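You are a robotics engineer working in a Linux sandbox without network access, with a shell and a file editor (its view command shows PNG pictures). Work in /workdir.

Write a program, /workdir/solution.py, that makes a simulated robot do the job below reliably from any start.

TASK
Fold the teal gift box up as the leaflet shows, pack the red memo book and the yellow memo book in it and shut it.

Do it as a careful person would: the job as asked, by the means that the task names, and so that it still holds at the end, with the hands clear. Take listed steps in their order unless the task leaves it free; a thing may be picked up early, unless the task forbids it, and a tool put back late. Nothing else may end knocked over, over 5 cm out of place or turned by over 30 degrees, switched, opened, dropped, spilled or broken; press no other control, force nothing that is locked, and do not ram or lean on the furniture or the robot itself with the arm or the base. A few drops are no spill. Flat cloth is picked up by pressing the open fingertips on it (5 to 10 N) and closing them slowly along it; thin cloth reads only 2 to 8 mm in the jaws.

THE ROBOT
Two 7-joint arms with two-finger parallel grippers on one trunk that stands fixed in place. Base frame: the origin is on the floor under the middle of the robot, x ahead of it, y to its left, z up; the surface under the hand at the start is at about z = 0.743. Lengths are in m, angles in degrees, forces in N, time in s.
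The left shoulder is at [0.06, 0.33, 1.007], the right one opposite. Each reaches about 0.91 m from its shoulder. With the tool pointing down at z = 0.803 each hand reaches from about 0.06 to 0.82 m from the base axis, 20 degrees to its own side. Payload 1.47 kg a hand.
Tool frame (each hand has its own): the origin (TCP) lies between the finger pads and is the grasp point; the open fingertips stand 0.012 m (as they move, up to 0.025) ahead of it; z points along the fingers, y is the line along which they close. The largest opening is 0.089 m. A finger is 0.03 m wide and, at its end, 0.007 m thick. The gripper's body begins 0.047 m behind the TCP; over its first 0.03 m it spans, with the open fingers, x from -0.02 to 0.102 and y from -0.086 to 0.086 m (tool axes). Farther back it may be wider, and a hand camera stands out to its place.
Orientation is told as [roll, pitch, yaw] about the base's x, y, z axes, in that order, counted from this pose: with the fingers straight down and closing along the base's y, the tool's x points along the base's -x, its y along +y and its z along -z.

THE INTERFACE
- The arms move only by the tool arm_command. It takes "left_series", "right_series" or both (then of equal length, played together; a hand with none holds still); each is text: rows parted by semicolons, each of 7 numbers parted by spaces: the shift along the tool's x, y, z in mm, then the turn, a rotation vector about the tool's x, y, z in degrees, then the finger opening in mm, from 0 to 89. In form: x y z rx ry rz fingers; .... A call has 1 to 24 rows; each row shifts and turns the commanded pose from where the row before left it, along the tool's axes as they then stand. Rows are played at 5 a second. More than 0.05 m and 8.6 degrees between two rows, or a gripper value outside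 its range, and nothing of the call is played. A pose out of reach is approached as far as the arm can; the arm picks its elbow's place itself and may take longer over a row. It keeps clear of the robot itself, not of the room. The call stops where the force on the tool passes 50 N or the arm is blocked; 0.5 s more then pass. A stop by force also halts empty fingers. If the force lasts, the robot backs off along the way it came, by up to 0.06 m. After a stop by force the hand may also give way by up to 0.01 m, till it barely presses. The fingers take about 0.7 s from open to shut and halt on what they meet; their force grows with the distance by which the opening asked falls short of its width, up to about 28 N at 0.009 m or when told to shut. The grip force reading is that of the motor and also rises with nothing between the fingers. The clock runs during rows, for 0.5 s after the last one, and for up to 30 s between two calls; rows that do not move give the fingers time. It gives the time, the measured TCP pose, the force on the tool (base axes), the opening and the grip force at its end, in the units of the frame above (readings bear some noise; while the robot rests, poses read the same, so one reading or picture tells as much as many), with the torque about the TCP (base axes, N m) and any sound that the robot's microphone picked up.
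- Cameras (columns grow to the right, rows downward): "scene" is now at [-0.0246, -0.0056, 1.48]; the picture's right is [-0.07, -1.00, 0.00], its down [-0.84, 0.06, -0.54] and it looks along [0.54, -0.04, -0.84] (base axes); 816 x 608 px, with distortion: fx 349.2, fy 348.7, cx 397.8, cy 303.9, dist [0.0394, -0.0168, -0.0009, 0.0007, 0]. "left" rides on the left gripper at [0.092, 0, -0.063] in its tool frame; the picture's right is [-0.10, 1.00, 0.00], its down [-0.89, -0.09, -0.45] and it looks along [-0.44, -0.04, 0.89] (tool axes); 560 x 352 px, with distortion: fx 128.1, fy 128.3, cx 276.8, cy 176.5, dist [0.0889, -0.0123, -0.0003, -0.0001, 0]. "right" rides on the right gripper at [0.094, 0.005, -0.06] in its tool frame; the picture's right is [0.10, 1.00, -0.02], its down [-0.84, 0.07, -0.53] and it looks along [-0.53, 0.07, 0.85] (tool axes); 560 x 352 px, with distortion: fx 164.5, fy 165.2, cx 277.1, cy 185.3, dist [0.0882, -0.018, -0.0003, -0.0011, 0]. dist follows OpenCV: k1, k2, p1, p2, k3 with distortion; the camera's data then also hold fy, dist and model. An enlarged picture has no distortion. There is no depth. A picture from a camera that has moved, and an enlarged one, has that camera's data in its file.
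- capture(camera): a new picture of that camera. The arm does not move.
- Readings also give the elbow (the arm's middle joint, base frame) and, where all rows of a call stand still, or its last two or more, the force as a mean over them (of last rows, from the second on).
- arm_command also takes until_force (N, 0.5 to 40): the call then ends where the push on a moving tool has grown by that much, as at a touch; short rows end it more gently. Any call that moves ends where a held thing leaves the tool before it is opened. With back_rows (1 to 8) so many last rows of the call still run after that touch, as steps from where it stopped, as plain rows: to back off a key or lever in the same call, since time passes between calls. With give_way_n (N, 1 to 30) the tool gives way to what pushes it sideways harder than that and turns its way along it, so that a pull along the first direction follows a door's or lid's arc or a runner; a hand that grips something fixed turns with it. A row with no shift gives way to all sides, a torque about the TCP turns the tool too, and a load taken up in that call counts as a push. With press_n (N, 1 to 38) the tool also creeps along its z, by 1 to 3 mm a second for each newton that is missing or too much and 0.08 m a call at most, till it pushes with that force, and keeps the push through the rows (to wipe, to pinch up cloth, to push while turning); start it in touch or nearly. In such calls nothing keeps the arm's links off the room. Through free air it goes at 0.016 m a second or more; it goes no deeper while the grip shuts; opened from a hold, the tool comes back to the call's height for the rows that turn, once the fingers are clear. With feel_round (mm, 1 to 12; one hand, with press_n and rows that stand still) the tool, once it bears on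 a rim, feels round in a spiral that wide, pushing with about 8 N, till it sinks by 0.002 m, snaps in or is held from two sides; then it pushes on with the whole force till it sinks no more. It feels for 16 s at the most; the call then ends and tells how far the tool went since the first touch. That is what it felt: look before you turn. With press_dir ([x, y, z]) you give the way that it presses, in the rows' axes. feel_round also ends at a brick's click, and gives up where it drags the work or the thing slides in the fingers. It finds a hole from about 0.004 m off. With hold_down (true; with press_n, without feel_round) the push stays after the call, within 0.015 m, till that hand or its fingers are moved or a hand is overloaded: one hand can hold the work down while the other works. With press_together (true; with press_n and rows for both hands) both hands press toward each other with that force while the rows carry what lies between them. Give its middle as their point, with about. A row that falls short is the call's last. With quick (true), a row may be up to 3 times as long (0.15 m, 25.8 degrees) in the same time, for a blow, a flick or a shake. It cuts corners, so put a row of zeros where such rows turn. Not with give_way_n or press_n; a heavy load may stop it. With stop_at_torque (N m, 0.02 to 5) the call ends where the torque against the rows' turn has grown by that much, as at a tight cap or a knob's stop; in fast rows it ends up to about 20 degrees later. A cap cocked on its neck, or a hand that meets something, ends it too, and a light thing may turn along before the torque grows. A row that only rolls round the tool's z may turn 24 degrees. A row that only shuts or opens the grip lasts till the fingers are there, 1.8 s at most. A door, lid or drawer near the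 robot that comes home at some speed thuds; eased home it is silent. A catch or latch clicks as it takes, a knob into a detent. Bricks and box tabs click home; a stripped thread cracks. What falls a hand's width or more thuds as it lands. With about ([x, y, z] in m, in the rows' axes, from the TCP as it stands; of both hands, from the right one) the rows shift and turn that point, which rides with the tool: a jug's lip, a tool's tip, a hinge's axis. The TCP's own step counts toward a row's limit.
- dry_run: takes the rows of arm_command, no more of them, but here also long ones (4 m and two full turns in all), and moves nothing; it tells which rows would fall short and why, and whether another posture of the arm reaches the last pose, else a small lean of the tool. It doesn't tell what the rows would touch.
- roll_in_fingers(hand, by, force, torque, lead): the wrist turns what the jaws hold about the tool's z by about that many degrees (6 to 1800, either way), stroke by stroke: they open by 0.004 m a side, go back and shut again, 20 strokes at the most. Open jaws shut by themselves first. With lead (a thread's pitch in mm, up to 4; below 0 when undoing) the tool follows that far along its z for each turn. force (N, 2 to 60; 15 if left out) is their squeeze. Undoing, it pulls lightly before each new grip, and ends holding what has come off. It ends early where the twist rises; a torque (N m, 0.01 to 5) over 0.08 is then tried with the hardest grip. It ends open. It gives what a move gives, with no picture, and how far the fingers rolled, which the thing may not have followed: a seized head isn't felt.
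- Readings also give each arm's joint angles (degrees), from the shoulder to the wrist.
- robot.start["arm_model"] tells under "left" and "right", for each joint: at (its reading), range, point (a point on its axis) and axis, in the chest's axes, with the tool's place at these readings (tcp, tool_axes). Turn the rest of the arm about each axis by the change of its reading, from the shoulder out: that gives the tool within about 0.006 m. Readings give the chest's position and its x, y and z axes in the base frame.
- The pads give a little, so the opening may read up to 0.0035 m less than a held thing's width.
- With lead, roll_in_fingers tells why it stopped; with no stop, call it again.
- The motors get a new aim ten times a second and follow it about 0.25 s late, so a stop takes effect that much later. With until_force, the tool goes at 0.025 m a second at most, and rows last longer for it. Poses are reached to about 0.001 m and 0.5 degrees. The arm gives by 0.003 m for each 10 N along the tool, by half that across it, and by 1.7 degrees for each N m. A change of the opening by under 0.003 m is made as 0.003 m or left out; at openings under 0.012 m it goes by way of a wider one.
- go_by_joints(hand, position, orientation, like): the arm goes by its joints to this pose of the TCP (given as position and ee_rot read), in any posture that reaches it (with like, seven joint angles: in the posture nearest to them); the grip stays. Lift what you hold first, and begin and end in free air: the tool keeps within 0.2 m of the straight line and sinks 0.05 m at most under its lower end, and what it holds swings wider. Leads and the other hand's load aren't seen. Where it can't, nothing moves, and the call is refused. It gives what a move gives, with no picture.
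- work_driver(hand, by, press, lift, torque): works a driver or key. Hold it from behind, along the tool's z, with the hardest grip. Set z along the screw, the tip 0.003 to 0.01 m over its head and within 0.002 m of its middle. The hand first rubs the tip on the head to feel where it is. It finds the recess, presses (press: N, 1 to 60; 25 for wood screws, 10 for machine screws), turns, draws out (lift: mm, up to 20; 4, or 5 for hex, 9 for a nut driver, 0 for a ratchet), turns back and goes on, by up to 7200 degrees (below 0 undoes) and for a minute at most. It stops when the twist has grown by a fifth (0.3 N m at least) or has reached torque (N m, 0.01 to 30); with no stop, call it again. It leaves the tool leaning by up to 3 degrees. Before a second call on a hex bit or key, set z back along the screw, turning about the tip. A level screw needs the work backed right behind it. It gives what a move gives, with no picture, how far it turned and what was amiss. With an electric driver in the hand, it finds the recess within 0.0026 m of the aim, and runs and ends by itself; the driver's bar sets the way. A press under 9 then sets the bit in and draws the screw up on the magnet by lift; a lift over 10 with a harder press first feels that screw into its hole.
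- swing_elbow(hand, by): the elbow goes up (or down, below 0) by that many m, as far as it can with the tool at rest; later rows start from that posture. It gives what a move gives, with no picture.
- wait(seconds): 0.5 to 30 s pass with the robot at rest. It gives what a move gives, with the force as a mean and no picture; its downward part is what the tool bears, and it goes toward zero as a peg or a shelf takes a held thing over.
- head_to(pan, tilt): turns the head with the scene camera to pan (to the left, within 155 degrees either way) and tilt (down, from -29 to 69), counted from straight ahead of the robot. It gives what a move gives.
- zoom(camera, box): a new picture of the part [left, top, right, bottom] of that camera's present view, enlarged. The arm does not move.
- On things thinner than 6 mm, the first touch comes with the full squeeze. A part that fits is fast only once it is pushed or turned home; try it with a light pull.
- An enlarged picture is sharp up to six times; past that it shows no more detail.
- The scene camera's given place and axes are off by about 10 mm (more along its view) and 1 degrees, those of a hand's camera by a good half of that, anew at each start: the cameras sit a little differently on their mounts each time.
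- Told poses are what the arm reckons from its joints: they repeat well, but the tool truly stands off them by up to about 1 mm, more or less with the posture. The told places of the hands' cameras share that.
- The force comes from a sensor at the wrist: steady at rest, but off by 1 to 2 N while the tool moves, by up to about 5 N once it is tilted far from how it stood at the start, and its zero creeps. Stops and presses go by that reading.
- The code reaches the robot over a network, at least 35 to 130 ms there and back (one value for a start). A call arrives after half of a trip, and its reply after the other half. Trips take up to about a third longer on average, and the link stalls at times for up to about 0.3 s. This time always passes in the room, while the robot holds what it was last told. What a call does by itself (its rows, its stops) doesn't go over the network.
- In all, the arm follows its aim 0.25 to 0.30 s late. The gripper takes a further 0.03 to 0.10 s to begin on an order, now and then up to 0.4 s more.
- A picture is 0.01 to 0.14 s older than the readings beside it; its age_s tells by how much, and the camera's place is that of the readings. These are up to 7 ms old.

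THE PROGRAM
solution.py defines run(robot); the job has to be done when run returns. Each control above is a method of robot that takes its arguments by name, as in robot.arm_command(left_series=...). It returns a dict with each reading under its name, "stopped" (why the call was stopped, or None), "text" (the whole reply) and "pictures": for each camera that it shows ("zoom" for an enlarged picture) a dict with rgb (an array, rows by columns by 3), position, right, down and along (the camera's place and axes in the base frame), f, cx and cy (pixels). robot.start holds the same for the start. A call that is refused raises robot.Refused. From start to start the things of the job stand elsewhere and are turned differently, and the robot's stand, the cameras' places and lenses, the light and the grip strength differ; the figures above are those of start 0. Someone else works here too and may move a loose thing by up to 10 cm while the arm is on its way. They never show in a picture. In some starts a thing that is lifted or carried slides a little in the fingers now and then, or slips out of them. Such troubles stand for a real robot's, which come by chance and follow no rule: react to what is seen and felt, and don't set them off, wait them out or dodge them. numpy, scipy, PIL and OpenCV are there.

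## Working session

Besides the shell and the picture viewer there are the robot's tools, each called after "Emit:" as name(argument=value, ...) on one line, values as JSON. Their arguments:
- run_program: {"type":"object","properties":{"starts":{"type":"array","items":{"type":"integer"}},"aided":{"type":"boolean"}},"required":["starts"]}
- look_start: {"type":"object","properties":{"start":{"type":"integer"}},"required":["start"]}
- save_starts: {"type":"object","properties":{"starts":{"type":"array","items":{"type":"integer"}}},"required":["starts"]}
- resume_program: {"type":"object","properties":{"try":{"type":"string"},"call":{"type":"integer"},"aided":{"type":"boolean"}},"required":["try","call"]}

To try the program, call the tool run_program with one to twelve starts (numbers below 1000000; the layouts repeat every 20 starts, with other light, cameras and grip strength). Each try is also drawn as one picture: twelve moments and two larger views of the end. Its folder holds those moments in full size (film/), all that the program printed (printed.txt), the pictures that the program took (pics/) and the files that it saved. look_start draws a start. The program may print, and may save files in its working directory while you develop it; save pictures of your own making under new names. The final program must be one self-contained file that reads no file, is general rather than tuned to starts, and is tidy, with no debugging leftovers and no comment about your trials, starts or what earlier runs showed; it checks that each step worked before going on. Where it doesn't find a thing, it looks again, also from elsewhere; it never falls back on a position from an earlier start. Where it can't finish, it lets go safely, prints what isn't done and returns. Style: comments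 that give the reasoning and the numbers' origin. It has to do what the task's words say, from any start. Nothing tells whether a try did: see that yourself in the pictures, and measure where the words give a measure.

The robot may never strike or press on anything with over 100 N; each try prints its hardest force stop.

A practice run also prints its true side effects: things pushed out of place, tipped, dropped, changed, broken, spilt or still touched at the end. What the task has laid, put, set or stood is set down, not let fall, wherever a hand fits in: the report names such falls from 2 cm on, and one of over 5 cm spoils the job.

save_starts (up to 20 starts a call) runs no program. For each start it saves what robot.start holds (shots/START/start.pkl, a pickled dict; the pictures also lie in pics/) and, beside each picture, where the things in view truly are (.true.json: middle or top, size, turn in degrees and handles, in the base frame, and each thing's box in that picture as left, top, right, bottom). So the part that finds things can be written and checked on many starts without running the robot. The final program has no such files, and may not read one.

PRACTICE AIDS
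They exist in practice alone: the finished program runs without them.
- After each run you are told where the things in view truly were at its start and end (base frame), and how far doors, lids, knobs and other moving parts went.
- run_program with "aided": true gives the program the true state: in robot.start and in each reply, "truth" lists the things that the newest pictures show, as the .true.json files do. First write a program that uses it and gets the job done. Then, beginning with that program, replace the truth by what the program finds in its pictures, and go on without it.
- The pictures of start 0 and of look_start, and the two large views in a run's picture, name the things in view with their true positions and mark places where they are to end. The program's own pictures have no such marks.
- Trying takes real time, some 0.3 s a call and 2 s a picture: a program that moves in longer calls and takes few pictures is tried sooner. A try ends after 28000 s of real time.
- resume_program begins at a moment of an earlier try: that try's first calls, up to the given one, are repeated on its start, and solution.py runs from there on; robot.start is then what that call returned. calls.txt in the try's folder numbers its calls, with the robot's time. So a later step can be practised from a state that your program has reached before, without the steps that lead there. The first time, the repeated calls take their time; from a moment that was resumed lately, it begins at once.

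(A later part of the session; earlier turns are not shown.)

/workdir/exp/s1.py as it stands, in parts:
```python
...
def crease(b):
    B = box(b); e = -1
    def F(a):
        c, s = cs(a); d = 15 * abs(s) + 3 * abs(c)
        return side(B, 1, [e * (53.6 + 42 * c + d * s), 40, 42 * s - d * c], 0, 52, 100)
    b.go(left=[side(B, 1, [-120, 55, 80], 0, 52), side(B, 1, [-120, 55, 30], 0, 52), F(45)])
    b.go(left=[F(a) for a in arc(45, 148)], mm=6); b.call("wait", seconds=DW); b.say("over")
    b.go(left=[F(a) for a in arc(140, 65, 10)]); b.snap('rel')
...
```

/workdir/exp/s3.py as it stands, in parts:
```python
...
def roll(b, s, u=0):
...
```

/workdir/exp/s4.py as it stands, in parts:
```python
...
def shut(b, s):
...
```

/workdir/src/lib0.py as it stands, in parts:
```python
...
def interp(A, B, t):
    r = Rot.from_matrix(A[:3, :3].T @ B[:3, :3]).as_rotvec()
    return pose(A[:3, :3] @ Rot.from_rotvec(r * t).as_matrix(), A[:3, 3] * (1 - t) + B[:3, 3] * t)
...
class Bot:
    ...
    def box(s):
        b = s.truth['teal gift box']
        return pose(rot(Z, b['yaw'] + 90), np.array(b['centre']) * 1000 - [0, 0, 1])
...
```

View /workdir/pics/m.png

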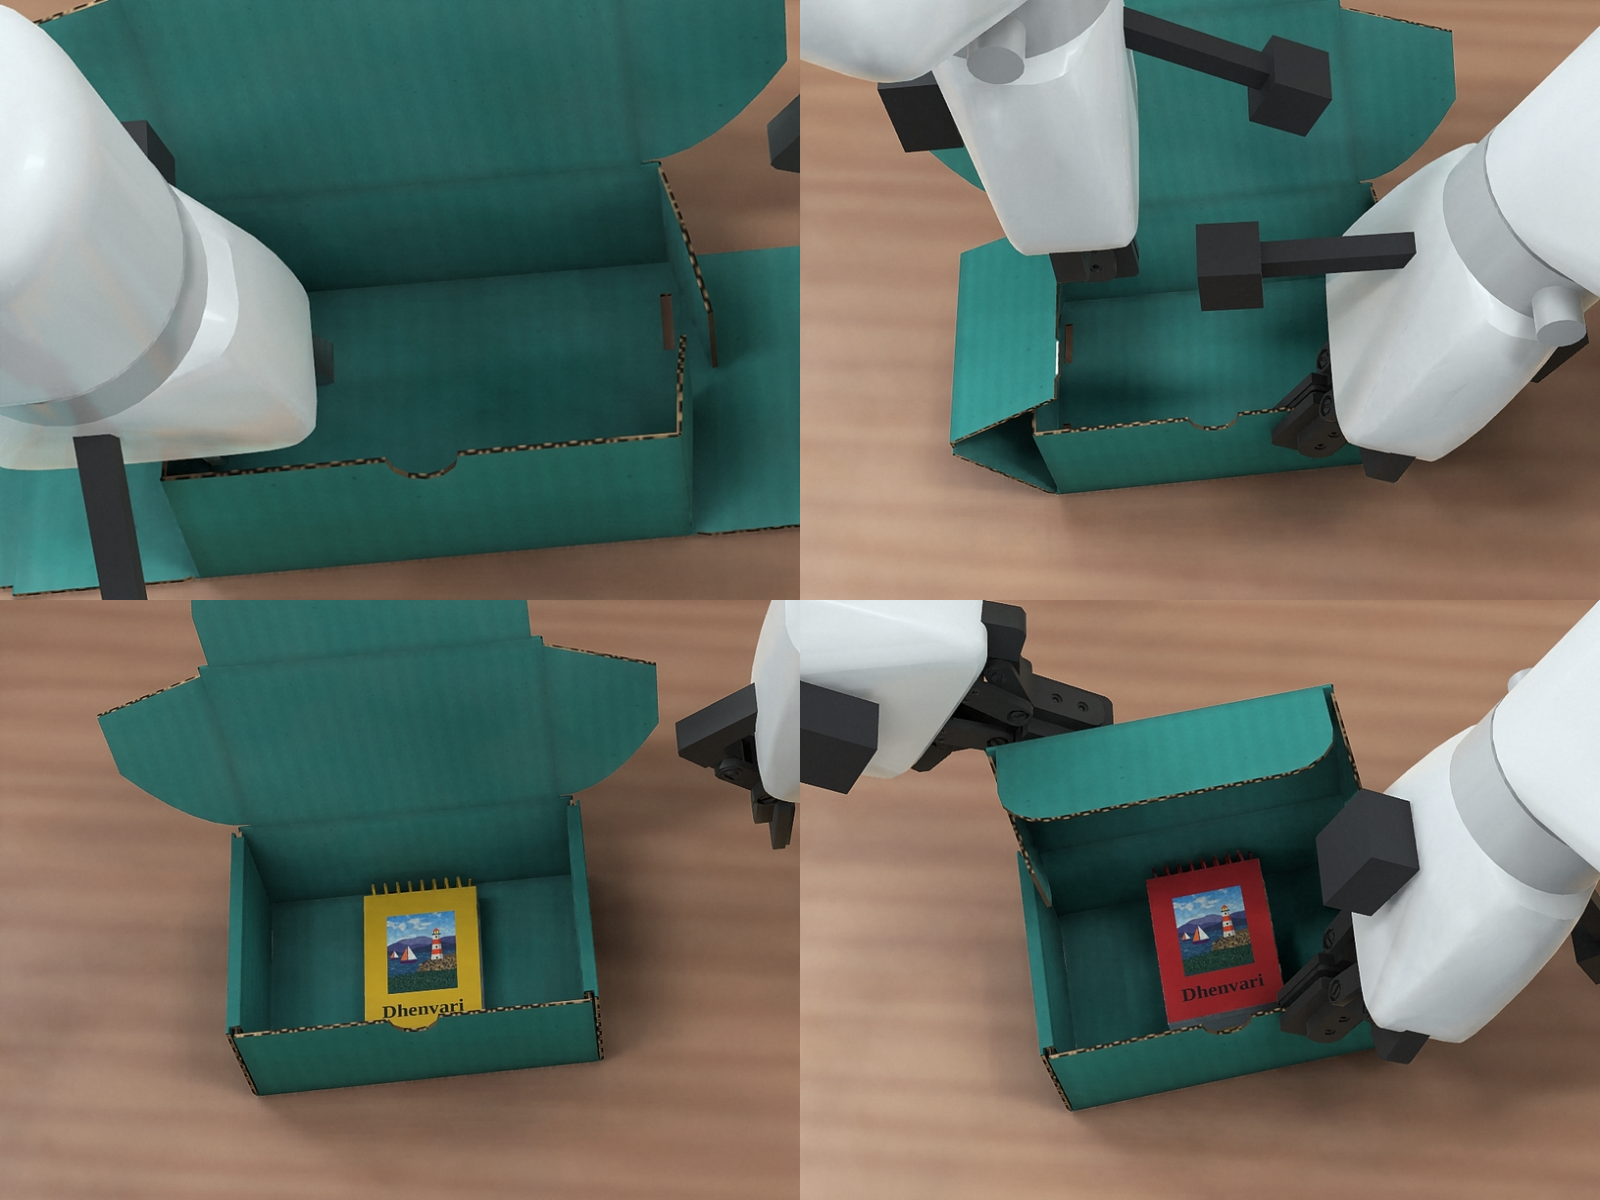

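```bash
cd /workdir && python3 -c "
import json,glob,numpy as np
np.set_printoptions(precision=4,suppress=True,linewidth=160)
J=[json.load(open(f)) for f in sorted(glob.glob('runs/058_start12/pics/*.json')) if 'true' not in f and ('zoom' in f or 'scene' in f)]
A=np.array([j['position']+j['right']+j['along'] for j in J if 'position' in j and j['position'][2]>1.3]); print(len(A),A.std(0), np.ptp(A,axis=0))
for s in range(20):
    T={t['name']:t for t in json.load(open(f'shots/{s}/pics/000_scene.true.json'))['things']}
    b=T.get('stock board'); r=np.array(T['red memo book']['centre'][:2])*1000; y=np.array(T['yellow memo book']['centre'][:2])*1000; g=T['teal gift box']
    a=np.radians(b['yaw']); R=np.array([[np.cos(a),-np.sin(a)],[np.sin(a),np.cos(a)]])
    C=np.array([R@(np.array(b['size'][:2])*500*k)+np.array(b['centre'][:2])*1000 for k in ((1,1),(1,-1),(-1,1),(-1,-1))])
    print(s,g['centre'],(g['yaw']+90+180)%360-180,b['size'],r,y,'gap %.0f'%np.linalg.norm(r-y),'corner %.0f'%np.minimum(np.linalg.norm(C-r,axis=1),np.linalg.norm(C-y,axis=1)).max(),'ymax %.0f'%C[:,1].max(),T['red memo book']['size'],T['red memo book']['yaw'],T['yellow memo book']['yaw'])
"; tail -5 runs/065_start12/calls.txt; python3 -c "
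import pickle;S=pickle.load(open('/workdir/shots/3/start.pkl','rb'));print(S.keys());print({k:v for k,v in S['pictures']['left'].items() if k!='rgb'})"
```

```text
8 [0.     0.0001 0.     0.0001 0.     0.0001 0.     0.0001 0.    ] [0.0001 0.0002 0.0001 0.0002 0.     0.0002 0.0001 0.0001 0.    ]
0 [0.419, 0.203, 0.744] -26.0 [0.111, 0.256, 0.009] [ 577. -137.] [ 475. -228.] gap 137 corner 96 ymax -68 [0.057, 0.094, 0.017] 35.0 73.0
1 [0.309, 0.206, 0.748] 7.0 [0.103, 0.257, 0.009] [508. -54.] [ 513. -189.] gap 135 corner 100 ymax -6 [0.053, 0.087, 0.016] -58.0 14.0
232 542.6 s wait
233 542.6 s zoom
234 545.8 s arm_command
235 545.8 s zoom
236 576.4 s wait
dict_keys(['stopped', 'text', 'clock', 'left_position', 'left_ee_rot', 'left_wrist_force', 'left_moment', 'left_gripper_width', 'left_finger_force', 'left_joint angles', 'left_elbow', 'right_position', 'right_ee_rot', 'right_wrist_force', 'right_moment', 'right_gripper_width', 'right_finger_force', 'right_joint angles', 'right_elbow', 'chest position', 'chest axes', 'head pan, tilt', 'pictures', 'arm_model'])
{'position': array([0.3358, 0.197 , 1.128 ]), 'right': array([-0.0807,  0.9966,  0.0206]), 'down': array([0.8718, 0.0605, 0.4861]), 'along': array([ 0.4831,  0.0571, -0.8737]), 'f': 176.5, 'cx': 286.7, 'cy': 165.4, 'fy': 176.5, 'dist': array([ 0.0574, -0.0104,  0.001 , -0.0007,  0.    ]), 'model': 'radial', 'age_s': 0.023}Traceback (most recent call last):
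  File "<string>", line 9, in <module>
    a=np.radians(b['yaw']); R=np.array([[np.cos(a),-np.sin(a)],[np.sin(a),np.cos(a)]])
                 ~^^^^^^^
TypeError: 'NoneType' object is not subscriptable
```

```bash
cd /workdir && python3 -c "
import json,glob,numpy as np
np.set_printoptions(precision=0,suppress=True,linewidth=160)
for s in range(20):
    T={t['name']:t for f in glob.glob(f'shots/{s}/pics/*.true.json') for t in json.load(open(f))['things']}
    b=T.get('stock board'); r=np.array(T['red memo book']['centre'][:2])*1000; y=np.array(T['yellow memo book']['centre'][:2])*1000; g=T['teal gift box']; o=''
    if b:
      a=np.radians(b['yaw']); R=np.array([[np.cos(a),-np.sin(a)],[np.sin(a),np.cos(a)]])
      C=np.array([R@(np.array(b['size'][:2])*500*k)+np.array(b['centre'][:2])*1000 for k in ((1,1),(1,-1),(-1,1),(-1,-1))])
      o='%s corner %.0f ymax %.0f'%(b['size'],np.minimum(np.linalg.norm(C-r,axis=1),np.linalg.norm(C-y,axis=1)).max(),C[:,1].max())
    print(s,g['centre'],(g['yaw']+90+180)%360-180,r,y,T['red memo book']['size'],'top',round((T['red memo book']['foot_top_z'][1]-g['foot_top_z'][0])*1000),T['red memo book']['yaw'],T['yellow memo book']['yaw'],o)
"; cat geo0.py | head -60
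```

```text
0 [0.419, 0.203, 0.744] -26.0 [ 577. -137.] [ 475. -228.] [0.057, 0.094, 0.017] top 27 35.0 73.0 [0.111, 0.256, 0.009] corner 96 ymax -68
1 [0.309, 0.206, 0.748] 7.0 [508. -54.] [ 513. -189.] [0.053, 0.087, 0.016] top 24 -58.0 14.0 [0.103, 0.257, 0.009] corner 100 ymax -6
2 [0.392, 0.168, 0.75] 21.0 [506. -87.] [ 635. -146.] [0.058, 0.095, 0.017] top 26 103.0 3.0 
3 [0.475, 0.161, 0.732] -16.0 [ 613. -110.] [ 483. -144.] [0.053, 0.087, 0.016] top 24 -164.0 -7.0 [0.111, 0.242, 0.008] corner 91 ymax -44
4 [0.353, 0.274, 0.747] 19.0 [455.   6.] [ 508. -121.] [0.059, 0.097, 0.017] top 26 -43.0 -162.0 [0.108, 0.251, 0.009] corner 94 ymax 65
5 [0.396, 0.057, 0.746] -22.0 [ 535. -161.] [ 489. -253.] [0.054, 0.089, 0.016] top 26 20.0 35.0 [0.103, 0.225, 0.008] corner 94 ymax -70
6 [0.433, 0.199, 0.747] 4.0 [ 479. -238.] [ 382. -175.] [0.053, 0.087, 0.015] top 24 101.0 -91.0 [0.117, 0.251, 0.009] corner 93 ymax -88
7 [0.333, 0.116, 0.738] 22.0 [ 459. -314.] [ 483. -194.] [0.057, 0.093, 0.017] top 25 124.0 145.0 [0.109, 0.234, 0.008] corner 89 ymax -127
8 [0.42, 0.203, 0.742] -27.0 [ 334. -197.] [404. -99.] [0.055, 0.09, 0.016] top 25 14.0 -30.0 [0.107, 0.228, 0.008] corner 95 ymax -36
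9 [0.334, 0.043, 0.747] 26.0 [ 399. -222.] [ 489. -316.] [0.052, 0.085, 0.015] top 27 66.0 -19.0 [0.108, 0.259, 0.01] corner 99 ymax -142
10 [0.41, 0.11, 0.734] -5.0 [ 699. -128.] [ 571. -152.] [0.055, 0.09, 0.016] top 25 18.0 130.0 
11 [0.306, 0.186, 0.747] -30.0 [ 483. -111.] [ 369. -100.] [0.059, 0.097, 0.017] top 26 125.0 -43.0 [0.113, 0.241, 0.009] corner 96 ymax -46
12 [0.437, 0.099, 0.736] 4.0 [ 435. -299.] [ 467. -211.] [0.055, 0.089, 0.016] top 26 -137.0 -166.0 [0.117, 0.23, 0.01] corner 91 ymax -126
13 [0.393, 0.277, 0.735] -16.0 [566. -11.] [ 582. -122.] [0.058, 0.095, 0.017] top 26 123.0 -67.0 
14 [0.397, 0.162, 0.743] -7.0 [ 491. -125.] [ 499. -229.] [0.051, 0.084, 0.015] top 24 149.0 31.0 [0.115, 0.227, 0.009] corner 89 ymax -50
15 [0.577, 0.183, 0.747] 21.0 [643. -90.] [ 720. -192.] [0.058, 0.095, 0.017] top 26 -140.0 114.0 
16 [0.362, 0.015, 0.744] 3.0 [ 327. -273.] [ 445. -293.] [0.056, 0.091, 0.016] top 26 62.0 119.0 
17 [0.339, 0.141, 0.746] -5.0 [ 393. -153.] [ 498. -172.] [0.053, 0.087, 0.015] top 24 126.0 -24.0 [0.107, 0.254, 0.009] corner 100 ymax -94
18 [0.591, 0.187, 0.736] 27.0 [ 595. -119.] [ 667. -193.] [0.053, 0.087, 0.015] top 24 -10.0 130.0 
19 [0.562, 0.19, 0.746] 19.0 [592. -61.] [ 607. -190.] [0.056, 0.092, 0.016] top 26 -163.0 -158.0 [0.116, 0.254, 0.01] corner 99 ymax -5
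import json,glob,numpy as np,collections
D=collections.defaultdict(list)
for s in range(20):
    T={}
    for f in glob.glob(f'shots/{s}/pics/*.true.json'):
        for t in json.load(open(f))['things']: T[t['name']]=t
    b=T['teal gift box']; c=np.array(b['centre']); a=np.radians(b['yaw']+90)
    R=np.array([[np.cos(a),-np.sin(a),0],[np.sin(a),np.cos(a),0],[0,0,1]])
    for n,t in T.items():
        if 'pivot' in t:
            D[n[14:]].append(np.r_[((np.array(t['pivot'])-c)@R)[:2],((np.array(t['centre'])-c)@R)[:2]]*1000)
for n in sorted(D): print(f'{n:18s}',len(D[n]),np.mean(D[n],0).round(1),np.std(D[n],0).round(1))
```

```bash
cd /workdir
cat > src/a_geom.py <<'EOF'
"""Fold the teal gift box (a roll-end mailer), pack two memo books and shut it.

Lengths are in mm, angles in degrees, forces in N; a pose is a 4 x 4 matrix.
"""
import re

import cv2
import numpy as np
from scipy.spatial.transform import Rotation

X, Y, Z = np.eye(3)
LEFT, RIGHT = 1, -1
SIDE = {LEFT: 'left', RIGHT: 'right'}
inv = np.linalg.inv


class Trouble(Exception):
    """Something did not go as planned; the text says what."""


# ---------------------------------------------------------------- geometry

def unit(vector):
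    vector = np.asarray(vector, float)
    return vector / (np.linalg.norm(vector, axis=-1, keepdims=True) + 1e-12)


def cos_sin(angle):
    return np.cos(np.radians(angle)), np.sin(np.radians(angle))


def pose(rotation=np.eye(3), position=(0, 0, 0)):
    matrix = np.eye(4)
    matrix[:3, :3], matrix[:3, 3] = rotation, position
    return matrix


def shift(x=0.0, y=0.0, z=0.0):
    return pose(position=(x, y, z))


def turn(vector, about=(0, 0, 0)):
    """The turn by a rotation vector about a point."""
    rotation = cv2.Rodrigues(np.radians(np.asarray(vector, float)))[0]
    return pose(rotation, about - rotation @ about)


def level(x, y, z, heading):
    """The frame of a thing that lies level."""
    return shift(x, y, z) @ turn(heading * Z)


def heading_of(frame):
    return np.degrees(np.arctan2(frame[1, 0], frame[0, 0]))


def rotation_vector(frame):
    return Rotation.from_matrix(frame[:3, :3]).as_rotvec(degrees=True)


def apply(frame, points):
    return np.asarray(points, float) @ frame[:3, :3].T + frame[:3, 3]


def apart(first, second):
    """The distance and the angle between two poses."""
    between = inv(first) @ second
    return np.linalg.norm(between[:3, 3]), np.linalg.norm(rotation_vector(between))


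def sweep(start, end, step=5):
    """Even steps from start to end, both included."""
    return np.linspace(start, end, int(np.ceil(abs(end - start) / step)) + 1)


EOF
cat > src/b_box.py <<'EOF'
# ---------------------------------------------------------------- the blank
# Box frame: the origin is on the table under the middle of the box's floor,
# u (x) points to the lid, v (y) to the left.  The cut was measured in an
# enlarged, rectified picture of the flat blank.

CARD = 1.8            # thickness
HALF_U = 53.6         # creases of the front and back wall
HALF_V = 80.7         # creases of the outer side walls
WALL = 56.7           # height of the front and back wall
EAR_V = 78.3          # creases of the ears
RIDGE_V = 138.0       # the narrow strip on top of a side wall begins
INNER_V = 142.8       # ... and ends, where the inner wall begins
FLAP_V = 198.0        # free edge of the inner wall
LID = 104.7           # depth of the lid
WING_V = 72.5         # creases of the lid's wings
RIM_U = HALF_U + WALL
TUCK_U = RIM_U + LID


def cut_blank():
    """Each panel's parent and corners, anticlockwise, beginning with its crease."""
    def whole(*half):
        corners = [(u, -v) for u, v in half] + list(half[::-1])
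        return corners[-1:] + corners[:-1]

    def mirrored(corners, u, v):
        corners = np.array(corners) * (u, v)
        return corners if u * v > 0 else np.roll(corners[::-1], 2, axis=0)

    def strip(half, near, far):
        return [(-half, near), (half, near), (half, far), (-half, far)]

    wall = [(HALF_U, EAR_V), (RIM_U, EAR_V)]
    notch = [(RIM_U, 11), (RIM_U - 6.5, 9), (RIM_U - 10.5, 3.5)]
    tuck = [(TUCK_U, 68.3), (244.5, 68.3), (255.5, 65.4), (263.6, 57.3), (266.5, 46.3)]
    ear = [(55.5, EAR_V), (108.5, EAR_V), (107, 103), (93, 127), (59.5, 127), (55.5, 123)]
    wing = [(112, WING_V), (210, WING_V), (193, 121), (156, 121), (134, 112), (118, 94)]
    panels = {'floor': (None, strip(HALF_U, -HALF_V, HALF_V)),
              'front': ('floor', mirrored(whole(*wall, *notch), -1, 1)),
              'back': ('floor', whole(*wall)),
              'lid': ('back', whole((RIM_U, WING_V), (TUCK_U, WING_V))),
              'tuck': ('lid', whole(*tuck))}
    for side, name in SIDE.items():
        for part, parent, end, corners in (
                ('front ear', 'front', -1, ear), ('back ear', 'back', 1, ear),
                ('wing', 'lid', 1, wing),
                ('outer', 'floor', 1, strip(54.3, HALF_V, RIDGE_V)),
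                ('ridge', name + ' outer', 1, strip(51, RIDGE_V, INNER_V)),
                ('inner', name + ' ridge', 1, strip(48.5, INNER_V, FLAP_V))):
            panels[f'{name} {part}'] = (parent, mirrored(corners, end, side))
    return {name: (parent, np.array(corners, float)) for name, (parent, corners) in panels.items()}


PANELS = cut_blank()


def panel_frames(state):
    """For each panel, the pose that takes its middle plane from the flat blank to its place.

    A state holds the box's x, y, z and heading, and each crease's angle under
    its panel's name: 0 is flat, 90 is folded as in the finished box.
    """
    frames = {'floor': level(state['x'], state['y'], state['z'] + CARD / 2, state['heading'])}
    for name, (parent, corners) in PANELS.items():
        if parent:
            start, end = np.c_[corners[:2], [0, 0]]
            frames[name] = frames[parent] @ turn(unit(end - start) * state[name], start)
    return frames


EOF
cat > t_out.py <<'EOF'
exec(open('src/a_geom.py').read()+open('src/b_box.py').read())
im=cv2.imread('pics/rect.png'); print(im.shape)
EOF
python3 t_out.py; cat rect0.py
```

```text
(1075, 1150, 3)
import json,numpy as np,cv2
c=json.load(open('runs/002_start4/pics/005_zoom.json')); im=cv2.imread('runs/002_start4/pics/005_zoom.png')
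a=np.radians(19);R=np.array([[np.cos(a),-np.sin(a),0],[np.sin(a),np.cos(a),0],[0,0,1]])
k=2.5
vv,uu=np.meshgrid(230-np.arange(460*k)/k,290-np.arange(430*k)/k)
P=np.stack([uu,vv,0*uu],-1)/1000@R.T+[0.353,0.274,0.748]-c['position']
z=P@c['along'];x=P@c['right']/z*c['f']+c['cx'];y=P@c['down']/z*c['f']+c['cy']
cv2.imwrite('pics/rect.png',cv2.remap(im,x.astype('f4'),y.astype('f4'),cv2.INTER_CUBIC))
```

```bash
cd /workdir && cat > src/c_arms.py <<'EOF'
# ---------------------------------------------------------------- the arms

DOWN = pose(np.diag([-1.0, 1.0, -1.0]))    # the tool at roll, pitch, yaw 0
HALF_FINGER = 15.0                         # half a finger's width


def tip_ahead(opening):
    """How far the fingertips stand ahead of the TCP.

    They swing on 55 mm links: 12 mm when wide open, 24 mm when shut.
    """
    return np.sqrt(55 ** 2 - (opening / 2 - 9) ** 2) - 30


def attitude(lean_x, lean_y, camera):
    """The tool pointing down with its camera toward a heading, then leant over."""
    return turn([lean_x, lean_y, 0]) @ turn((camera + 180) * Z) @ DOWN


class Hand:
    """One arm.  A waypoint is a pair: the TCP's pose and the finger opening."""

    def __init__(self, rig, side):
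        self.rig, self.side, self.name = rig, side, SIDE[side]
        self.aim, self.opening = self.pose(), min(89.0, self.width())

    def pose(self):
        reading = self.rig.reading
        rotation = Rotation.from_euler('xyz', reading[self.name + '_ee_rot'], degrees=True)
        return pose(rotation.as_matrix(), np.array(reading[self.name + '_position']) * 1000) @ DOWN

    def width(self):
        return self.rig.reading[self.name + '_gripper_width'] * 1000

    def force(self):
        return np.array(self.rig.reading[self.name + '_wrist_force'])

    def tip(self, edge=0):
        return apply(self.pose(), [edge * HALF_FINGER, 0, tip_ahead(self.width())])

    def at(self, frame, point, camera=0, lean=0, toward=90, opening=0, edge=0):
        """The waypoint that puts the fingertips at a point of a level frame.

        It is written for the left hand and mirrored for the right one, so y and
        a heading of 90 mean "to this hand's own side".  camera is the heading of
        the hand's camera side and toward that of its lean; edge 1 or -1 takes
        the tip's edge on or opposite the camera side instead of its middle.
        """
        cos, sin = cos_sin(self.side * toward)
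        tool = attitude(-sin * lean, cos * lean, self.side * camera)
        back = shift(-edge * HALF_FINGER, 0, -tip_ahead(opening))
        return frame @ shift(point[0], self.side * point[1], point[2]) @ tool @ back, opening

    def moved(self, by, opening=None):
        return shift(*by) @ self.aim, self.opening if opening is None else opening

    def angles(self, tool):
        """The inverse of attitude, with the camera's heading within the wrist's range."""
        axis = np.cross(-Z, tool[:3, 2])
        lean = unit(axis) * np.degrees(np.arctan2(np.linalg.norm(axis), -tool[2, 2]))
        camera = (self.side * heading_of(turn(-lean) @ tool) + 230) % 360 - 230
        return np.array([lean[0], lean[1], self.side * camera])

    def rows(self, way, step):
        """The way cut into rows of at most step mm and 8 degrees."""
        rows, (start, opened) = [], (self.aim, self.opening)
        for end, opening in way:
            first = np.r_[start[:3, 3], self.angles(start), opened]
            change = np.r_[end[:3, 3], self.angles(end), opening] - first
            count = max(np.linalg.norm(change[:3]) / step, apart(start, end)[1] / 7.6,
                        np.linalg.norm(change[3:6]) / 8)
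            for part in np.linspace(0, 1, int(count + 0.999 or 1) + 1)[1:] if count > 0.001 else [1]:
                row = first + part * change
                rows.append((shift(*row[:3]) @ attitude(*row[3:6]), row[6]))
            start, opened = end, opening
        return rows

    def series(self, rows):
        """Rows as text.  The robot rounds to 0.1, so each row makes up for the one before."""
        lines = []
        for target, self.opening in rows:
            change = inv(self.aim) @ target
            move, spin = change[:3, 3], rotation_vector(change)
            limit = max(1, np.linalg.norm(move) / 49, np.linalg.norm(spin) / 8.5)
            move, spin = (move / limit).round(1), (spin / limit).round(1)
            lines.append(' '.join(f'{number:.1f}' for number in (*move, *spin, self.opening)))
            self.aim = self.aim @ shift(*move) @ turn(spin)
        return '; '.join(lines)

    def go(self, *way, **options):
        return self.rig.move({self: way}, **options)

    def grip(self, *openings):
        self.go(*[(self.aim, opening) for opening in openings])

    def touch_down(self, depth, force=2):
        """Sink slowly; True if something stopped the hand."""
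        return self.go(self.moved(-depth * Z), step=1.5, until_force=force)

    def press_down(self, force):
        """Press and keep pressing while the other hand works."""
        down = (self.aim[:3, :3].T @ -Z).tolist()
        self.go(*[self.moved((0, 0, 0))] * 4, press_n=force, hold_down=True, press_dir=down)
        self.aim = self.pose()

    def lift(self, height):
        """Rise from a press, after which the robot's aim is not the one last told."""
        self.aim = self.pose()
        self.go(self.moved(height * Z), step=10)
        self.aim = self.pose()


class Rig:
    """The robot: its two hands, its latest readings and the clicks it has heard."""

    def __init__(self, robot):
        self.robot, self.reading, self.clicks = robot, robot.start, 0
        self.hands = {side: Hand(self, side) for side in SIDE}

    def call(self, control, **arguments):
        try:
            reply = getattr(self.robot, control)(**arguments)
        except self.robot.Refused as refusal:
            for hand in self.hands.values():
                hand.aim = hand.pose()
            raise Trouble(f'{control} was refused: {refusal}') from refusal
        if 'left_position' in reply:
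            self.reading = reply
        for heard in re.findall(r'heard:(.*)', reply['text']):
            self.clicks += heard.count('click')
        return reply

    def wait(self, seconds):
        self.call('wait', seconds=seconds)

    def move(self, ways, step=30, **options):
        """Play the hands' ways together; True if until_force ended the move."""
        plans = {hand: hand.rows(way, step) for hand, way in ways.items()}
        length = max(map(len, plans.values()))
        for rows in plans.values():
            rows += rows[-1:] * (length - len(rows))
        done = alarms = 0
        while done < length:
            series = {hand.name + '_series': hand.series(rows[done:done + 24])
                      for hand, rows in plans.items()}
            reply = self.call('arm_command', **series, **options)
            why = reply['stopped'] or ('out of reach' if 'out of reach' in reply['text'] else '')
            if not why:
                done += 24
                continue
            for hand in plans:
                hand.aim = hand.pose()
            if 'as much as was asked' in why:
                return True
            # The alarm for a lost load also sounds when a hand merely stops
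            # pressing, so go on; whoever carries something checks the grip.
            alarms += 1
            if 'held thing' not in why or alarms > 3:
                raise Trouble(f'the arm stopped: {why}')
            row = re.search(r'row (\d+)', why)
            done = min(length - 1, done + (int(row.group(1)) - 1 if row else 23))
        return False


EOF
python3 - <<'EOF'
s=open('/workdir/src/c_arms.py').read()
s=s.replace("""                        np.linalg.norm(change[3:6]) / 8)
            for part in np.linspace(0, 1, int(count + 0.999 or 1) + 1)[1:] if count > 0.001 else [1]:""","""                        np.linalg.norm(change[3:6]) / 8, 1)
            for part in np.linspace(0, 1, int(count + 0.999) + 1)[1:]:""")
open('/workdir/src/c_arms.py','w').write(s)
EOF
grep -h "held thing\|out of reach" runs/*/printed.txt | sort | uniq -c | sort -rn | head -8
```

```text
      1   [93] right hand out of reach, approached as far as the arm can: row 1 (row 1: joint 1, 7 at its end (1 is at the shoulder); short by 0.008 m and 0.0 degrees)
      1   [92] right hand out of reach, approached as far as the arm can: row 1 (row 1: joint 1, 7 at its end (1 is at the shoulder); short by 0.009 m and 3.0 degrees)
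      1   [91] right hand out of reach, approached as far as the arm can: row 2 (row 2: joint 1, 7 at its end (1 is at the shoulder); short by 0.007 m and 0.0 degrees)
      1   [83] right hand out of reach, approached as far as the arm can: row 1 (row 1: joint 1, 7 at its end (1 is at the shoulder); short by 0.008 m and 0.0 degrees)
      1   [82] right hand out of reach, approached as far as the arm can: row 4 (row 4: joint 1, 7 at its end (1 is at the shoulder); short by 0.004 m and 2.0 degrees)
      1   [68] left hand out of reach, approached as far as the arm can: row 1 (row 1: the arm would meet the other arm; short by 0.026 m and 0.0 degrees)
      1   [67] right hand out of reach, approached as far as the arm can: row 4 (row 4: the arm would meet the other arm; short by 0.023 m and 7.0 degrees)
      1   [65] stopped: stopped in row 4 (right hand): the held thing left the tool; the commanded pose 
```

```bash
cd /workdir && cat > src/e_job.py <<'EOF'
# ---------------------------------------------------------------- the job

INWARD = -90      # camera heading: toward the other hand
LOW = 52          # the lean at which a hand pushes from the side
DWELL = 8         # seconds


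class Job:
    def __init__(self, robot):
        self.rig = Rig(robot)
        self.hands = self.rig.hands
        self.eyes = Eyes(self.rig)
        self.holding = None       # (kind, side) of the present hold
        self.way_out = {}

    @property
    def box(self):
        return self.eyes.box()

    def angle(self, name):
        return self.eyes.state[name]

    # ---- resting and holding

    def home(self, hand):
        return hand.at(self.box, (-10, 260, 140), 0, 45)

    def rest(self):
        self.let_go()
        self.rig.move({hand: [self.home(hand)] for hand in self.hands.values()})

    def let_go(self):
        if not self.holding:
            return
        (kind, side), self.holding = self.holding, None
        hand = self.hands[side]
        if kind in ('wall', 'lid'):
            hand.grip(14, 20, 20)
            hand.go((hand.aim @ shift(z=-110), 20))
        else:
            hand.lift(25)
            away = self.home(hand)[0][:3, 3] - hand.aim[:3, 3]
            outward = self.box[:3, 1] * (self.box[:3, 1] @ away)
            hand.go(hand.moved(outward + 40 * Z))
        hand.go(self.home(hand))

    def hold(self, kind, side):
        if self.holding == (kind, side):
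            return
        self.let_go()
        self.eyes.look()
        hand, box = self.hands[side], self.box
        if kind in ('wall', 'lid'):
            grip = self.wall_grip(hand, box, self.angle('front')) if kind == 'wall' else self.lid_grip(hand)
            hand.go((grip @ shift(z=-120), 36), (grip, 36))
            self.holding = kind, side
            self.pinch(hand)
        else:
            if kind == 'rim':
                way = [hand.at(box, (-60, v, z), 0, LOW) for v, z in ((160, 100), (45, 80), (45, 68))]
                force = 20
            else:
                u, v, lean, opening, force = {'floor': (5, 66, 55, 0, 36), 'flap': (0, 175, 40, 80, 36),
                                              'flat lid': (200, 55, 45, 0, 34)}[kind]
                way = [hand.at(box, (u, out, z), INWARD, lean, opening=opening, edge=-1)
                       for out, z in ((230, 110), (v, 50), (v, 8))]
            hand.go(*way)
            self.holding = kind, side
            hand.touch_down(15)
            hand.press_down(force)
        self.eyes.look()

    def pinch(self, hand):
        hand.grip(*sweep(hand.opening, 13, 8), 0, 0, 0)
        if not 0.6 < hand.width() < 5:
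            raise Trouble('the fingers missed the card')

    def wall_grip(self, hand, box, angle):
        wall = box @ turn((angle - 90) * Y, (-HALF_U, 0, 0))
        return hand.at(wall, (-HALF_U, 35, 33), INWARD, 35)[0]

    def lid_frame(self):
        """Upright on the lid's crease."""
        return panel_frames(self.eyes.state)['lid'] @ shift(RIM_U) @ turn(90 * Y)

    def lid_grip(self, hand):
        return hand.at(self.lid_frame(), (0, 60, 66), INWARD, 48)[0]

    # ---- getting ready

    def survey(self):
        self.rig.move({hand: [hand.at(shift(), (330, 480, 1020), -150, opening=0)] for hand in self.hands.values()})
        self.eyes.find_blank()
        views = []
        for camera in (-150, -75, 0):
            centre = shift(*self.box[:3, 3])
            self.rig.move({hand: [hand.at(centre, (-20, 190, 170), camera)] for hand in self.hands.values()})
            views += self.eyes.hand_views()
        self.press_flaps()
        self.eyes.state['z'] = np.mean([hand.tip()[2] for hand in self.hands.values()]) - CARD
        self.rig.move({hand: [hand.moved(60 * Z), self.home(hand)] for hand in self.hands.values()})
        self.eyes.calibrate(views)

    def press_flaps(self):
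        self.rig.move({hand: [hand.at(self.box, (0, 165, z)) for z in (100, 25)] for hand in self.hands.values()})
        for hand in self.hands.values():
            if not hand.touch_down(50):
                raise Trouble('the table was not felt')

    def work_place(self):
        edge = self.eyes.table_edge
        depth = np.clip(420 - edge[0, 3], 135, 175)
        needed = [(-110, -140, 0), (-55, -255, 0), (0, -255, 0), (55, -255, 0), (130, -135, 0),
                  (200, -135, 0), (266, -80, 0)]
        for left in sweep(120, 350, 10):
            place = edge @ shift(depth, left)
            if self.eyes.room(apply(place, needed)) > 0:
                return place
        raise Trouble('there is no room to fold the box')

    def lay_out(self):
        place = self.work_place()
        self.press_flaps()
        start, ways = self.box, {}
        place[2, 3] = start[2, 3]
        shifted, turned = pose(start[:3, :3], place[:3, 3]), pose(place[:3, :3], start[:3, 3])
        middle = shifted if place[1, 3] > start[1, 3] else turned
        for hand in self.hands.values():
            grip = inv(start) @ shift(z=-4) @ hand.aim
            ways[hand] = []
            for a, b in ((start, start), (start, middle), (middle, place)):
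                distance, angle = apart(a, b)
                for t in np.linspace(0, 1, int(max(distance / 6, angle / 2)) + 2)[1:]:
                    ways[hand].append((level(*(a + t * (b - a))[:3, 3], heading_of(a) + t * heading_of(inv(a) @ b)) @ grip, 0))
        self.rig.move(ways)
        self.rig.move({hand: [hand.moved(60 * Z), self.home(hand)] for hand in self.hands.values()})

    # ---- walls

    def pry(self, hand, at, length, bite):
        """at(r, z, lean): the finger's edge r from the crease."""
        hand.go(at(length + 7, 50, 2), at(length + 7, 6, 2))
        if not hand.touch_down(10):
            raise Trouble('there is no table beside the card')
        floor = hand.tip(1)[2] - self.box[2, 3] - 0.9

        def under(angle):
            cos, sin = cos_sin(angle)
            radius = length - np.interp(angle, [0, 15, 30, 50, 80], [bite, bite - 0.5, 3.7, 4.7, 12])
            return at(radius * cos + sin, floor + radius * sin,
                      np.interp(angle, [2, 16, 60, 90], [2, -15, -15, 0]))

        beside = at(length + 5, floor, 2)
        hand.go(beside, under(0), at(length - bite, 9, 2), at(length + 5, 9, 2), beside, under(0), step=2.5)
        hand.go(*map(under, sweep(0, 24, 2)), step=4)
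        return under

    def raise_front(self):
        self.hold('floor', RIGHT)
        hand, box = self.hands[LEFT], self.box

        def at(radius, z, lean):
            return hand.at(box, (-HALF_U - radius, -25, z), 0, lean, 0, edge=1)

        hand.go(hand.at(box, (-130, 80, 110)))
        under = self.pry(hand, at, WALL, 6)
        hand.go(*map(under, sweep(24, 72)), step=6)
        hand.go(at(WALL + 10, 40, 2), at(WALL + 10, 80, 2), self.home(hand))

    def crease_back(self):
        self.hold('floor', RIGHT)
        hand, other, box = self.hands[LEFT], self.hands[RIGHT], self.box

        def astride(u, z, opening):
            return hand.at(box, (u, 30, z), INWARD, opening=opening)

        def swung(angle, slack=0):
            cos, sin = cos_sin(angle)
            radius = 2 * HALF_U - slack * np.interp(angle, [0, 8, 30, 90], [0, 3, 2, 0])
            tool = hand.at(box, (HALF_U - radius * cos, 30, radius * sin + 20), INWARD)[0]
            return tool, 0

        hand.go(astride(-80, 90, 70), astride(-80, 20, 70))
        hand.go(*[astride(-47 - opening / 2, 20, opening) for opening in sweep(70, 13)])
        self.pinch(hand)
        self.let_go()
        spare = (inv(self.eyes.table_edge) @ box)[0, 3] - 65
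        box = box @ shift(-np.clip(box[0, 3] - 430, 0, spare))
        hand.go(swung(0), step=8)
        self.eyes.expect(box, front=90)
        self.hold('flat lid', RIGHT)
        hand.go(*[swung(angle, 1) for angle in sweep(0, 147, 4)])
        self.rig.wait(DWELL)
        hand.go(*map(swung, sweep(147, 88)))
        self.let_go()
        hand.go(*map(swung, sweep(88, 0, 4)))
        hand.go(astride(-HALF_U, 20, 20), astride(-HALF_U, 20, 20), astride(-75, 25, 50), astride(-75, 80, 50),
                hand.at(box, (-75, 200, 120), INWARD, 20), self.home(hand))
        self.eyes.expect(front=45, back=72)

    def crease_front(self):
        self.hold('flap', RIGHT)
        hand, box = self.hands[LEFT], self.box

        def pushing(angle):
            cos, sin = cos_sin(angle)
            off = HALF_FINGER * abs(sin) + 3 * abs(cos)
            return hand.at(box, (-HALF_U - 42 * cos - off * sin, 40, 42 * sin - off * cos), 0, LOW, 100)

        before = [hand.at(box, point, 0, LOW) for point in ((-125, 160, 100), (-125, 55, 80), (-125, 55, 30))]
        hand.go(*before, pushing(45))
        hand.go(*map(pushing, sweep(45, 148)), step=6)
        self.rig.wait(DWELL)
        hand.go(*map(pushing, sweep(140, 65, 10)), before[0], self.home(hand))
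        self.eyes.expect(front=84)

    def fold_ear(self, side, end):
        self.hold('flap', -side)
        hand, box = self.hands[side], self.box

        def pushing(angle):
            cos, sin = cos_sin(angle)
            swing = np.interp(angle, [60, 150], [0, 20 if end > 0 else 0])
            u = end * (55 - 33 * sin + 16 * np.clip(3 * cos, -1, 1))
            return hand.at(box, (u, EAR_V + 33 * cos + 3, 13), swing, LOW, 90 + swing)

        def outside(u, z):
            return hand.at(box, (u, 150, z), 0, LOW)

        hand.go(hand.at(box, (end * 85, 190, 60), 0, LOW), outside(end * 85, 40), pushing(-15))
        hand.go(*map(pushing, sweep(-15, 145, 8)), step=7)
        self.rig.wait(4)
        hand.go(*map(pushing, sweep(140, 60, 20)), outside(0, 25), self.home(hand))
        self.eyes.expect(**{f'{SIDE[side]} {"back" if end > 0 else "front"} ear': 80})

    # ---- side walls

    def raise_side(self, side):
        self.hold(*(('flap', LEFT) if side == RIGHT else ('wall', RIGHT)))
        hand, box = self.hands[side], self.box

        def at(radius, z, lean):
            return hand.at(box, (np.interp(z, [25, 60], [0, -15]), INNER_V + radius, z), INWARD, -lean, edge=1)

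        def pushing(angle):
            cos, sin = cos_sin(angle)
            radius = np.interp(angle, [11, 20, 45, 85], [110.5, 107, 98, 85])
            return at(HALF_V - INNER_V + radius * cos + sin, radius * sin,
                      -np.interp(angle, [11, 16, 45, 90], [15, 45, 45, 15]))

        self.pry(hand, at, FLAP_V - INNER_V, 5)
        hand.go(*map(pushing, [*sweep(11, 20, 2), *sweep(20, 100)]), step=10)
        self.rig.wait(4)
        hand.go(hand.at(box, (-15, 175, 80), INWARD, 15, edge=1), self.home(hand))
        self.eyes.expect(**{SIDE[side] + ' outer': 50})

    def roll_side(self, side):
        self.hold('wall', -side)
        hand, other, box = self.hands[side], self.hands[-side], self.box
        room = self.eyes.room([box[:3, 3]]) - 150
        box = box @ shift(y=-np.clip(box[1, 3] - 140, 0, max(room, 0)))
        other.go((self.wall_grip(other, box, 88) @ shift(z=2), 0), step=8)
        self.eyes.expect(box, front=88)
        self.eyes.look()
        box = self.box
        if self.angle('back') < 84:
            def behind(u, v):
                return hand.at(box, (u, v, 115), 0, LOW)
            hand.go(behind(150, 190), behind(150, 100))
            hand.go(behind(63, 100), step=8)
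            self.rig.wait(3)
            hand.go(behind(100, 100), behind(100, 190), behind(30, 210))
            self.eyes.expect(back=81)

        def inner(v, z, lean):
            return hand.at(box, (0, v, z), INWARD, lean, edge=1)

        def outer(v, z, lean=0):
            return hand.at(box, (0, v, z), INWARD, lean, edge=-1)

        def raising(angle):
            cos, sin = cos_sin(angle)
            radius = np.interp(angle, [25, 45, 90], [100, 85, 72])
            return inner(HALF_V + radius * cos + sin, radius * sin, np.interp(angle, [45, 90], [45, 15]))

        def rolling(angle):
            cos, sin = cos_sin(angle)
            up, over = 4.8 * np.array(cos_sin(np.interp(angle, [0, 30, 105], [0, 16, 90])))
            radius = 10 if angle < 48 else 8
            return inner(HALF_V - over - radius * sin + cos, 58.2 + up + radius * cos + sin,
                         np.interp(angle, [0, 48, 80], [15, 0, -14]))

        self.rig.clicks = 0
        hand.go(inner(200, 110, 45), raising(25), *map(raising, sweep(45, 90, 8)))
        hand.go(*map(rolling, sweep(0, 105, 8)), step=3)
        hand.go(inner(67, 54, -14), inner(67, 48, -14), step=1)
        self.rig.wait(10)
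        hand.go(inner(67, 57, -14), inner(50, 55, -8), outer(66, 57), outer(55, 52), outer(50, 45),
                outer(50, 30), outer(52, 18), outer(62, 12), step=4)
        hand.go(outer(70, 10, -4), outer(85, 10, -6), step=2)
        hand.go(outer(55, 15), outer(55, 70), inner(65, 70, -5), inner(65, 60, -5))
        hand.go(inner(65, 48, -5), step=2)
        hand.go(inner(65, 110, -5), hand.at(box, (-20, 200, 130), INWARD, 20), self.home(hand))
        name = SIDE[side]
        self.eyes.expect(**{f'{name} {part}': 90 for part in ('outer', 'ridge', 'inner', 'front ear', 'back ear')})

    # ---- packing

    def pack(self, colour, height):
        self.rest()
        hand = self.hands[RIGHT]
        aside = hand.at(shift(), (330, 480, 1020), -150, opening=85)
        hand.go(aside)
        book, (length, width, thickness) = self.eyes.find_book(colour)

        def over(frame, z, opening):
            return hand.at(frame, (-8, 0, 6 + z), -180, 12, 180, width)[0], opening

        hand.go(over(book, 120, 85))
        self.eyes.hand_views()
        hand.go(over(book, 30, 85))
        hand.go(over(book, 0, 85), step=10)
        hand.grip(*[width - 8] * 4)
        place = self.box @ shift(50 - length / 2, 0, height)
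        hand.go(over(book, 100, width - 8), over(place @ shift(-15), 110 - height, width - 8), over(place, 65 - height, width - 8))
        self.eyes.hand_views()
        hand.go(over(place, 5, width - 8), step=8)
        hand.touch_down(10, 3)
        hand.grip(*[width + 12] * 3)
        hand.go(over(place, 70 - height, width + 12), over(place @ shift(-20), 110 - height, width + 12),
                over(place @ shift(-20, -200), 110, width + 12))
        return height + thickness

    # ---- the lid

    def fold_tuck(self):
        self.hold('lid', LEFT)
        hand, top = self.hands[RIGHT], self.lid_frame() @ shift(z=LID)

        def at(u, v, z):
            return hand.at(top, (u, v, z), 0, LOW)

        def pushing(angle):
            cos, sin = cos_sin(angle)
            off = HALF_FINGER * abs(cos) + 4 * abs(sin)
            return at(off * cos - 40 * sin, 30, 40 * cos + off * sin)

        hand.go(at(-40, 160, 50), at(40, 160, 50), at(40, 30, 40))
        hand.go(*map(pushing, sweep(0, 110, 7)), step=8)
        self.rig.wait(DWELL)
        hand.go(*map(pushing, sweep(110, 55, 15)), at(-40, 160, 50), self.home(hand))
        self.eyes.expect(tuck=66)

    def fold_wing(self, side):
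        self.hold(*(('lid', LEFT) if side == RIGHT else ('rim', RIGHT)))
        hand, box = self.hands[side], self.box

        def pushing(angle):
            cos, sin = cos_sin(angle)
            swing = np.interp(angle, [60, 150], [0, 20])
            u = np.interp(angle, [60, 110, 150], [47, 62, 68]) - 35 * sin + 16 * np.clip(3 * cos, -1, 1)
            return hand.at(box, (u, WING_V + 35 * cos + 3, 112), swing, LOW, 90 + swing)

        hand.go(*[hand.at(box, point, 0, LOW) for point in ((30, 160, 130), (100, 160, 130), (100, 110, 112))])
        last = hand.at(box, (45 if side == RIGHT else 55, 42, 112), 20, LOW, 110)
        hand.go(*map(pushing, sweep(0, 140, 8)), last, step=7)
        self.rig.wait(DWELL)
        hand.go(*map(pushing, sweep(130, 70, 20)), hand.at(box, (20, 160, 115), 0, LOW), self.home(hand))
        self.eyes.expect(**{SIDE[side] + ' wing': 95})

    def shut(self):
        self.hold('rim', RIGHT)
        hand, other, box = self.hands[LEFT], self.hands[RIGHT], self.box
        hinge = np.array([57, WALL])

        def along(angle):
            cos, sin = cos_sin(angle)
            return np.array([-sin, cos])

        def on_lid(angle):
            u, z = hinge + 80 * along(angle) + along(angle - 90)
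            return hand.at(box, (u, np.interp(angle, [0, 44], [20, -10]), z + 3.6), 0, LOW, edge=-1)

        def on_tuck(angle, tuck):
            u, z = hinge + LID * along(angle) + 38 * along(angle + tuck) + along(angle + tuck - 90)
            return other.at(box, (u, 25, z + 3.6), 0, LOW, edge=1)

        hand.go(hand.at(box, (100, 160, 140), 0, LOW), on_lid(-20))
        hand.go(*map(on_lid, sweep(-10, 44, 4)), step=8)
        self.holding = None
        other.lift(8)
        other.go(other.at(box, (-120, 45, 70), 0, LOW), other.at(box, (-120, 30, 150), 0, LOW), on_tuck(44, 45))
        other.go(*[on_tuck(44, tuck) for tuck in sweep(45, 95, 6)], step=8)
        angles = sweep(44, 61, 2)
        self.rig.move({hand: map(on_lid, angles),
                       other: map(on_tuck, angles, np.interp(angles, [44, 56], [95, 106]))})
        hand.go(*map(on_lid, sweep(61, 69, 2)))
        other.go(other.at(box, (-110, 130, 100), 0, LOW), self.home(other))
        hand.go(*map(on_lid, sweep(69, 94, 2)))
        self.rig.wait(10)
        hand.go(on_lid(60), self.home(hand))
        self.eyes.expect(lid=90, tuck=90)

    def do(self):
        self.survey()
        steps = [(self.lay_out,), (self.raise_front,), (self.crease_back,), (self.crease_front,),
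                 *[(self.fold_ear, side, end) for side in SIDE for end in (-1, 1)],
                 (self.raise_side, RIGHT), (self.raise_side, LEFT), (self.roll_side, LEFT), (self.roll_side, RIGHT),
                 (self.pack, 'red', CARD), (self.pack, 'yellow', CARD + 16), (self.rest,),
                 (self.fold_tuck,), (self.fold_wing, RIGHT), (self.fold_wing, LEFT), (self.shut,)]
        for step, *arguments in steps:
            self.step(step, *arguments)

    def step(self, step, *arguments):
        step(*arguments)
        self.eyes.look()


def run(robot):
    job = Job(robot)
    try:
        job.do()
    except Trouble as trouble:
        print('Not done:', trouble)
EOF
```

```text
(no output)
```

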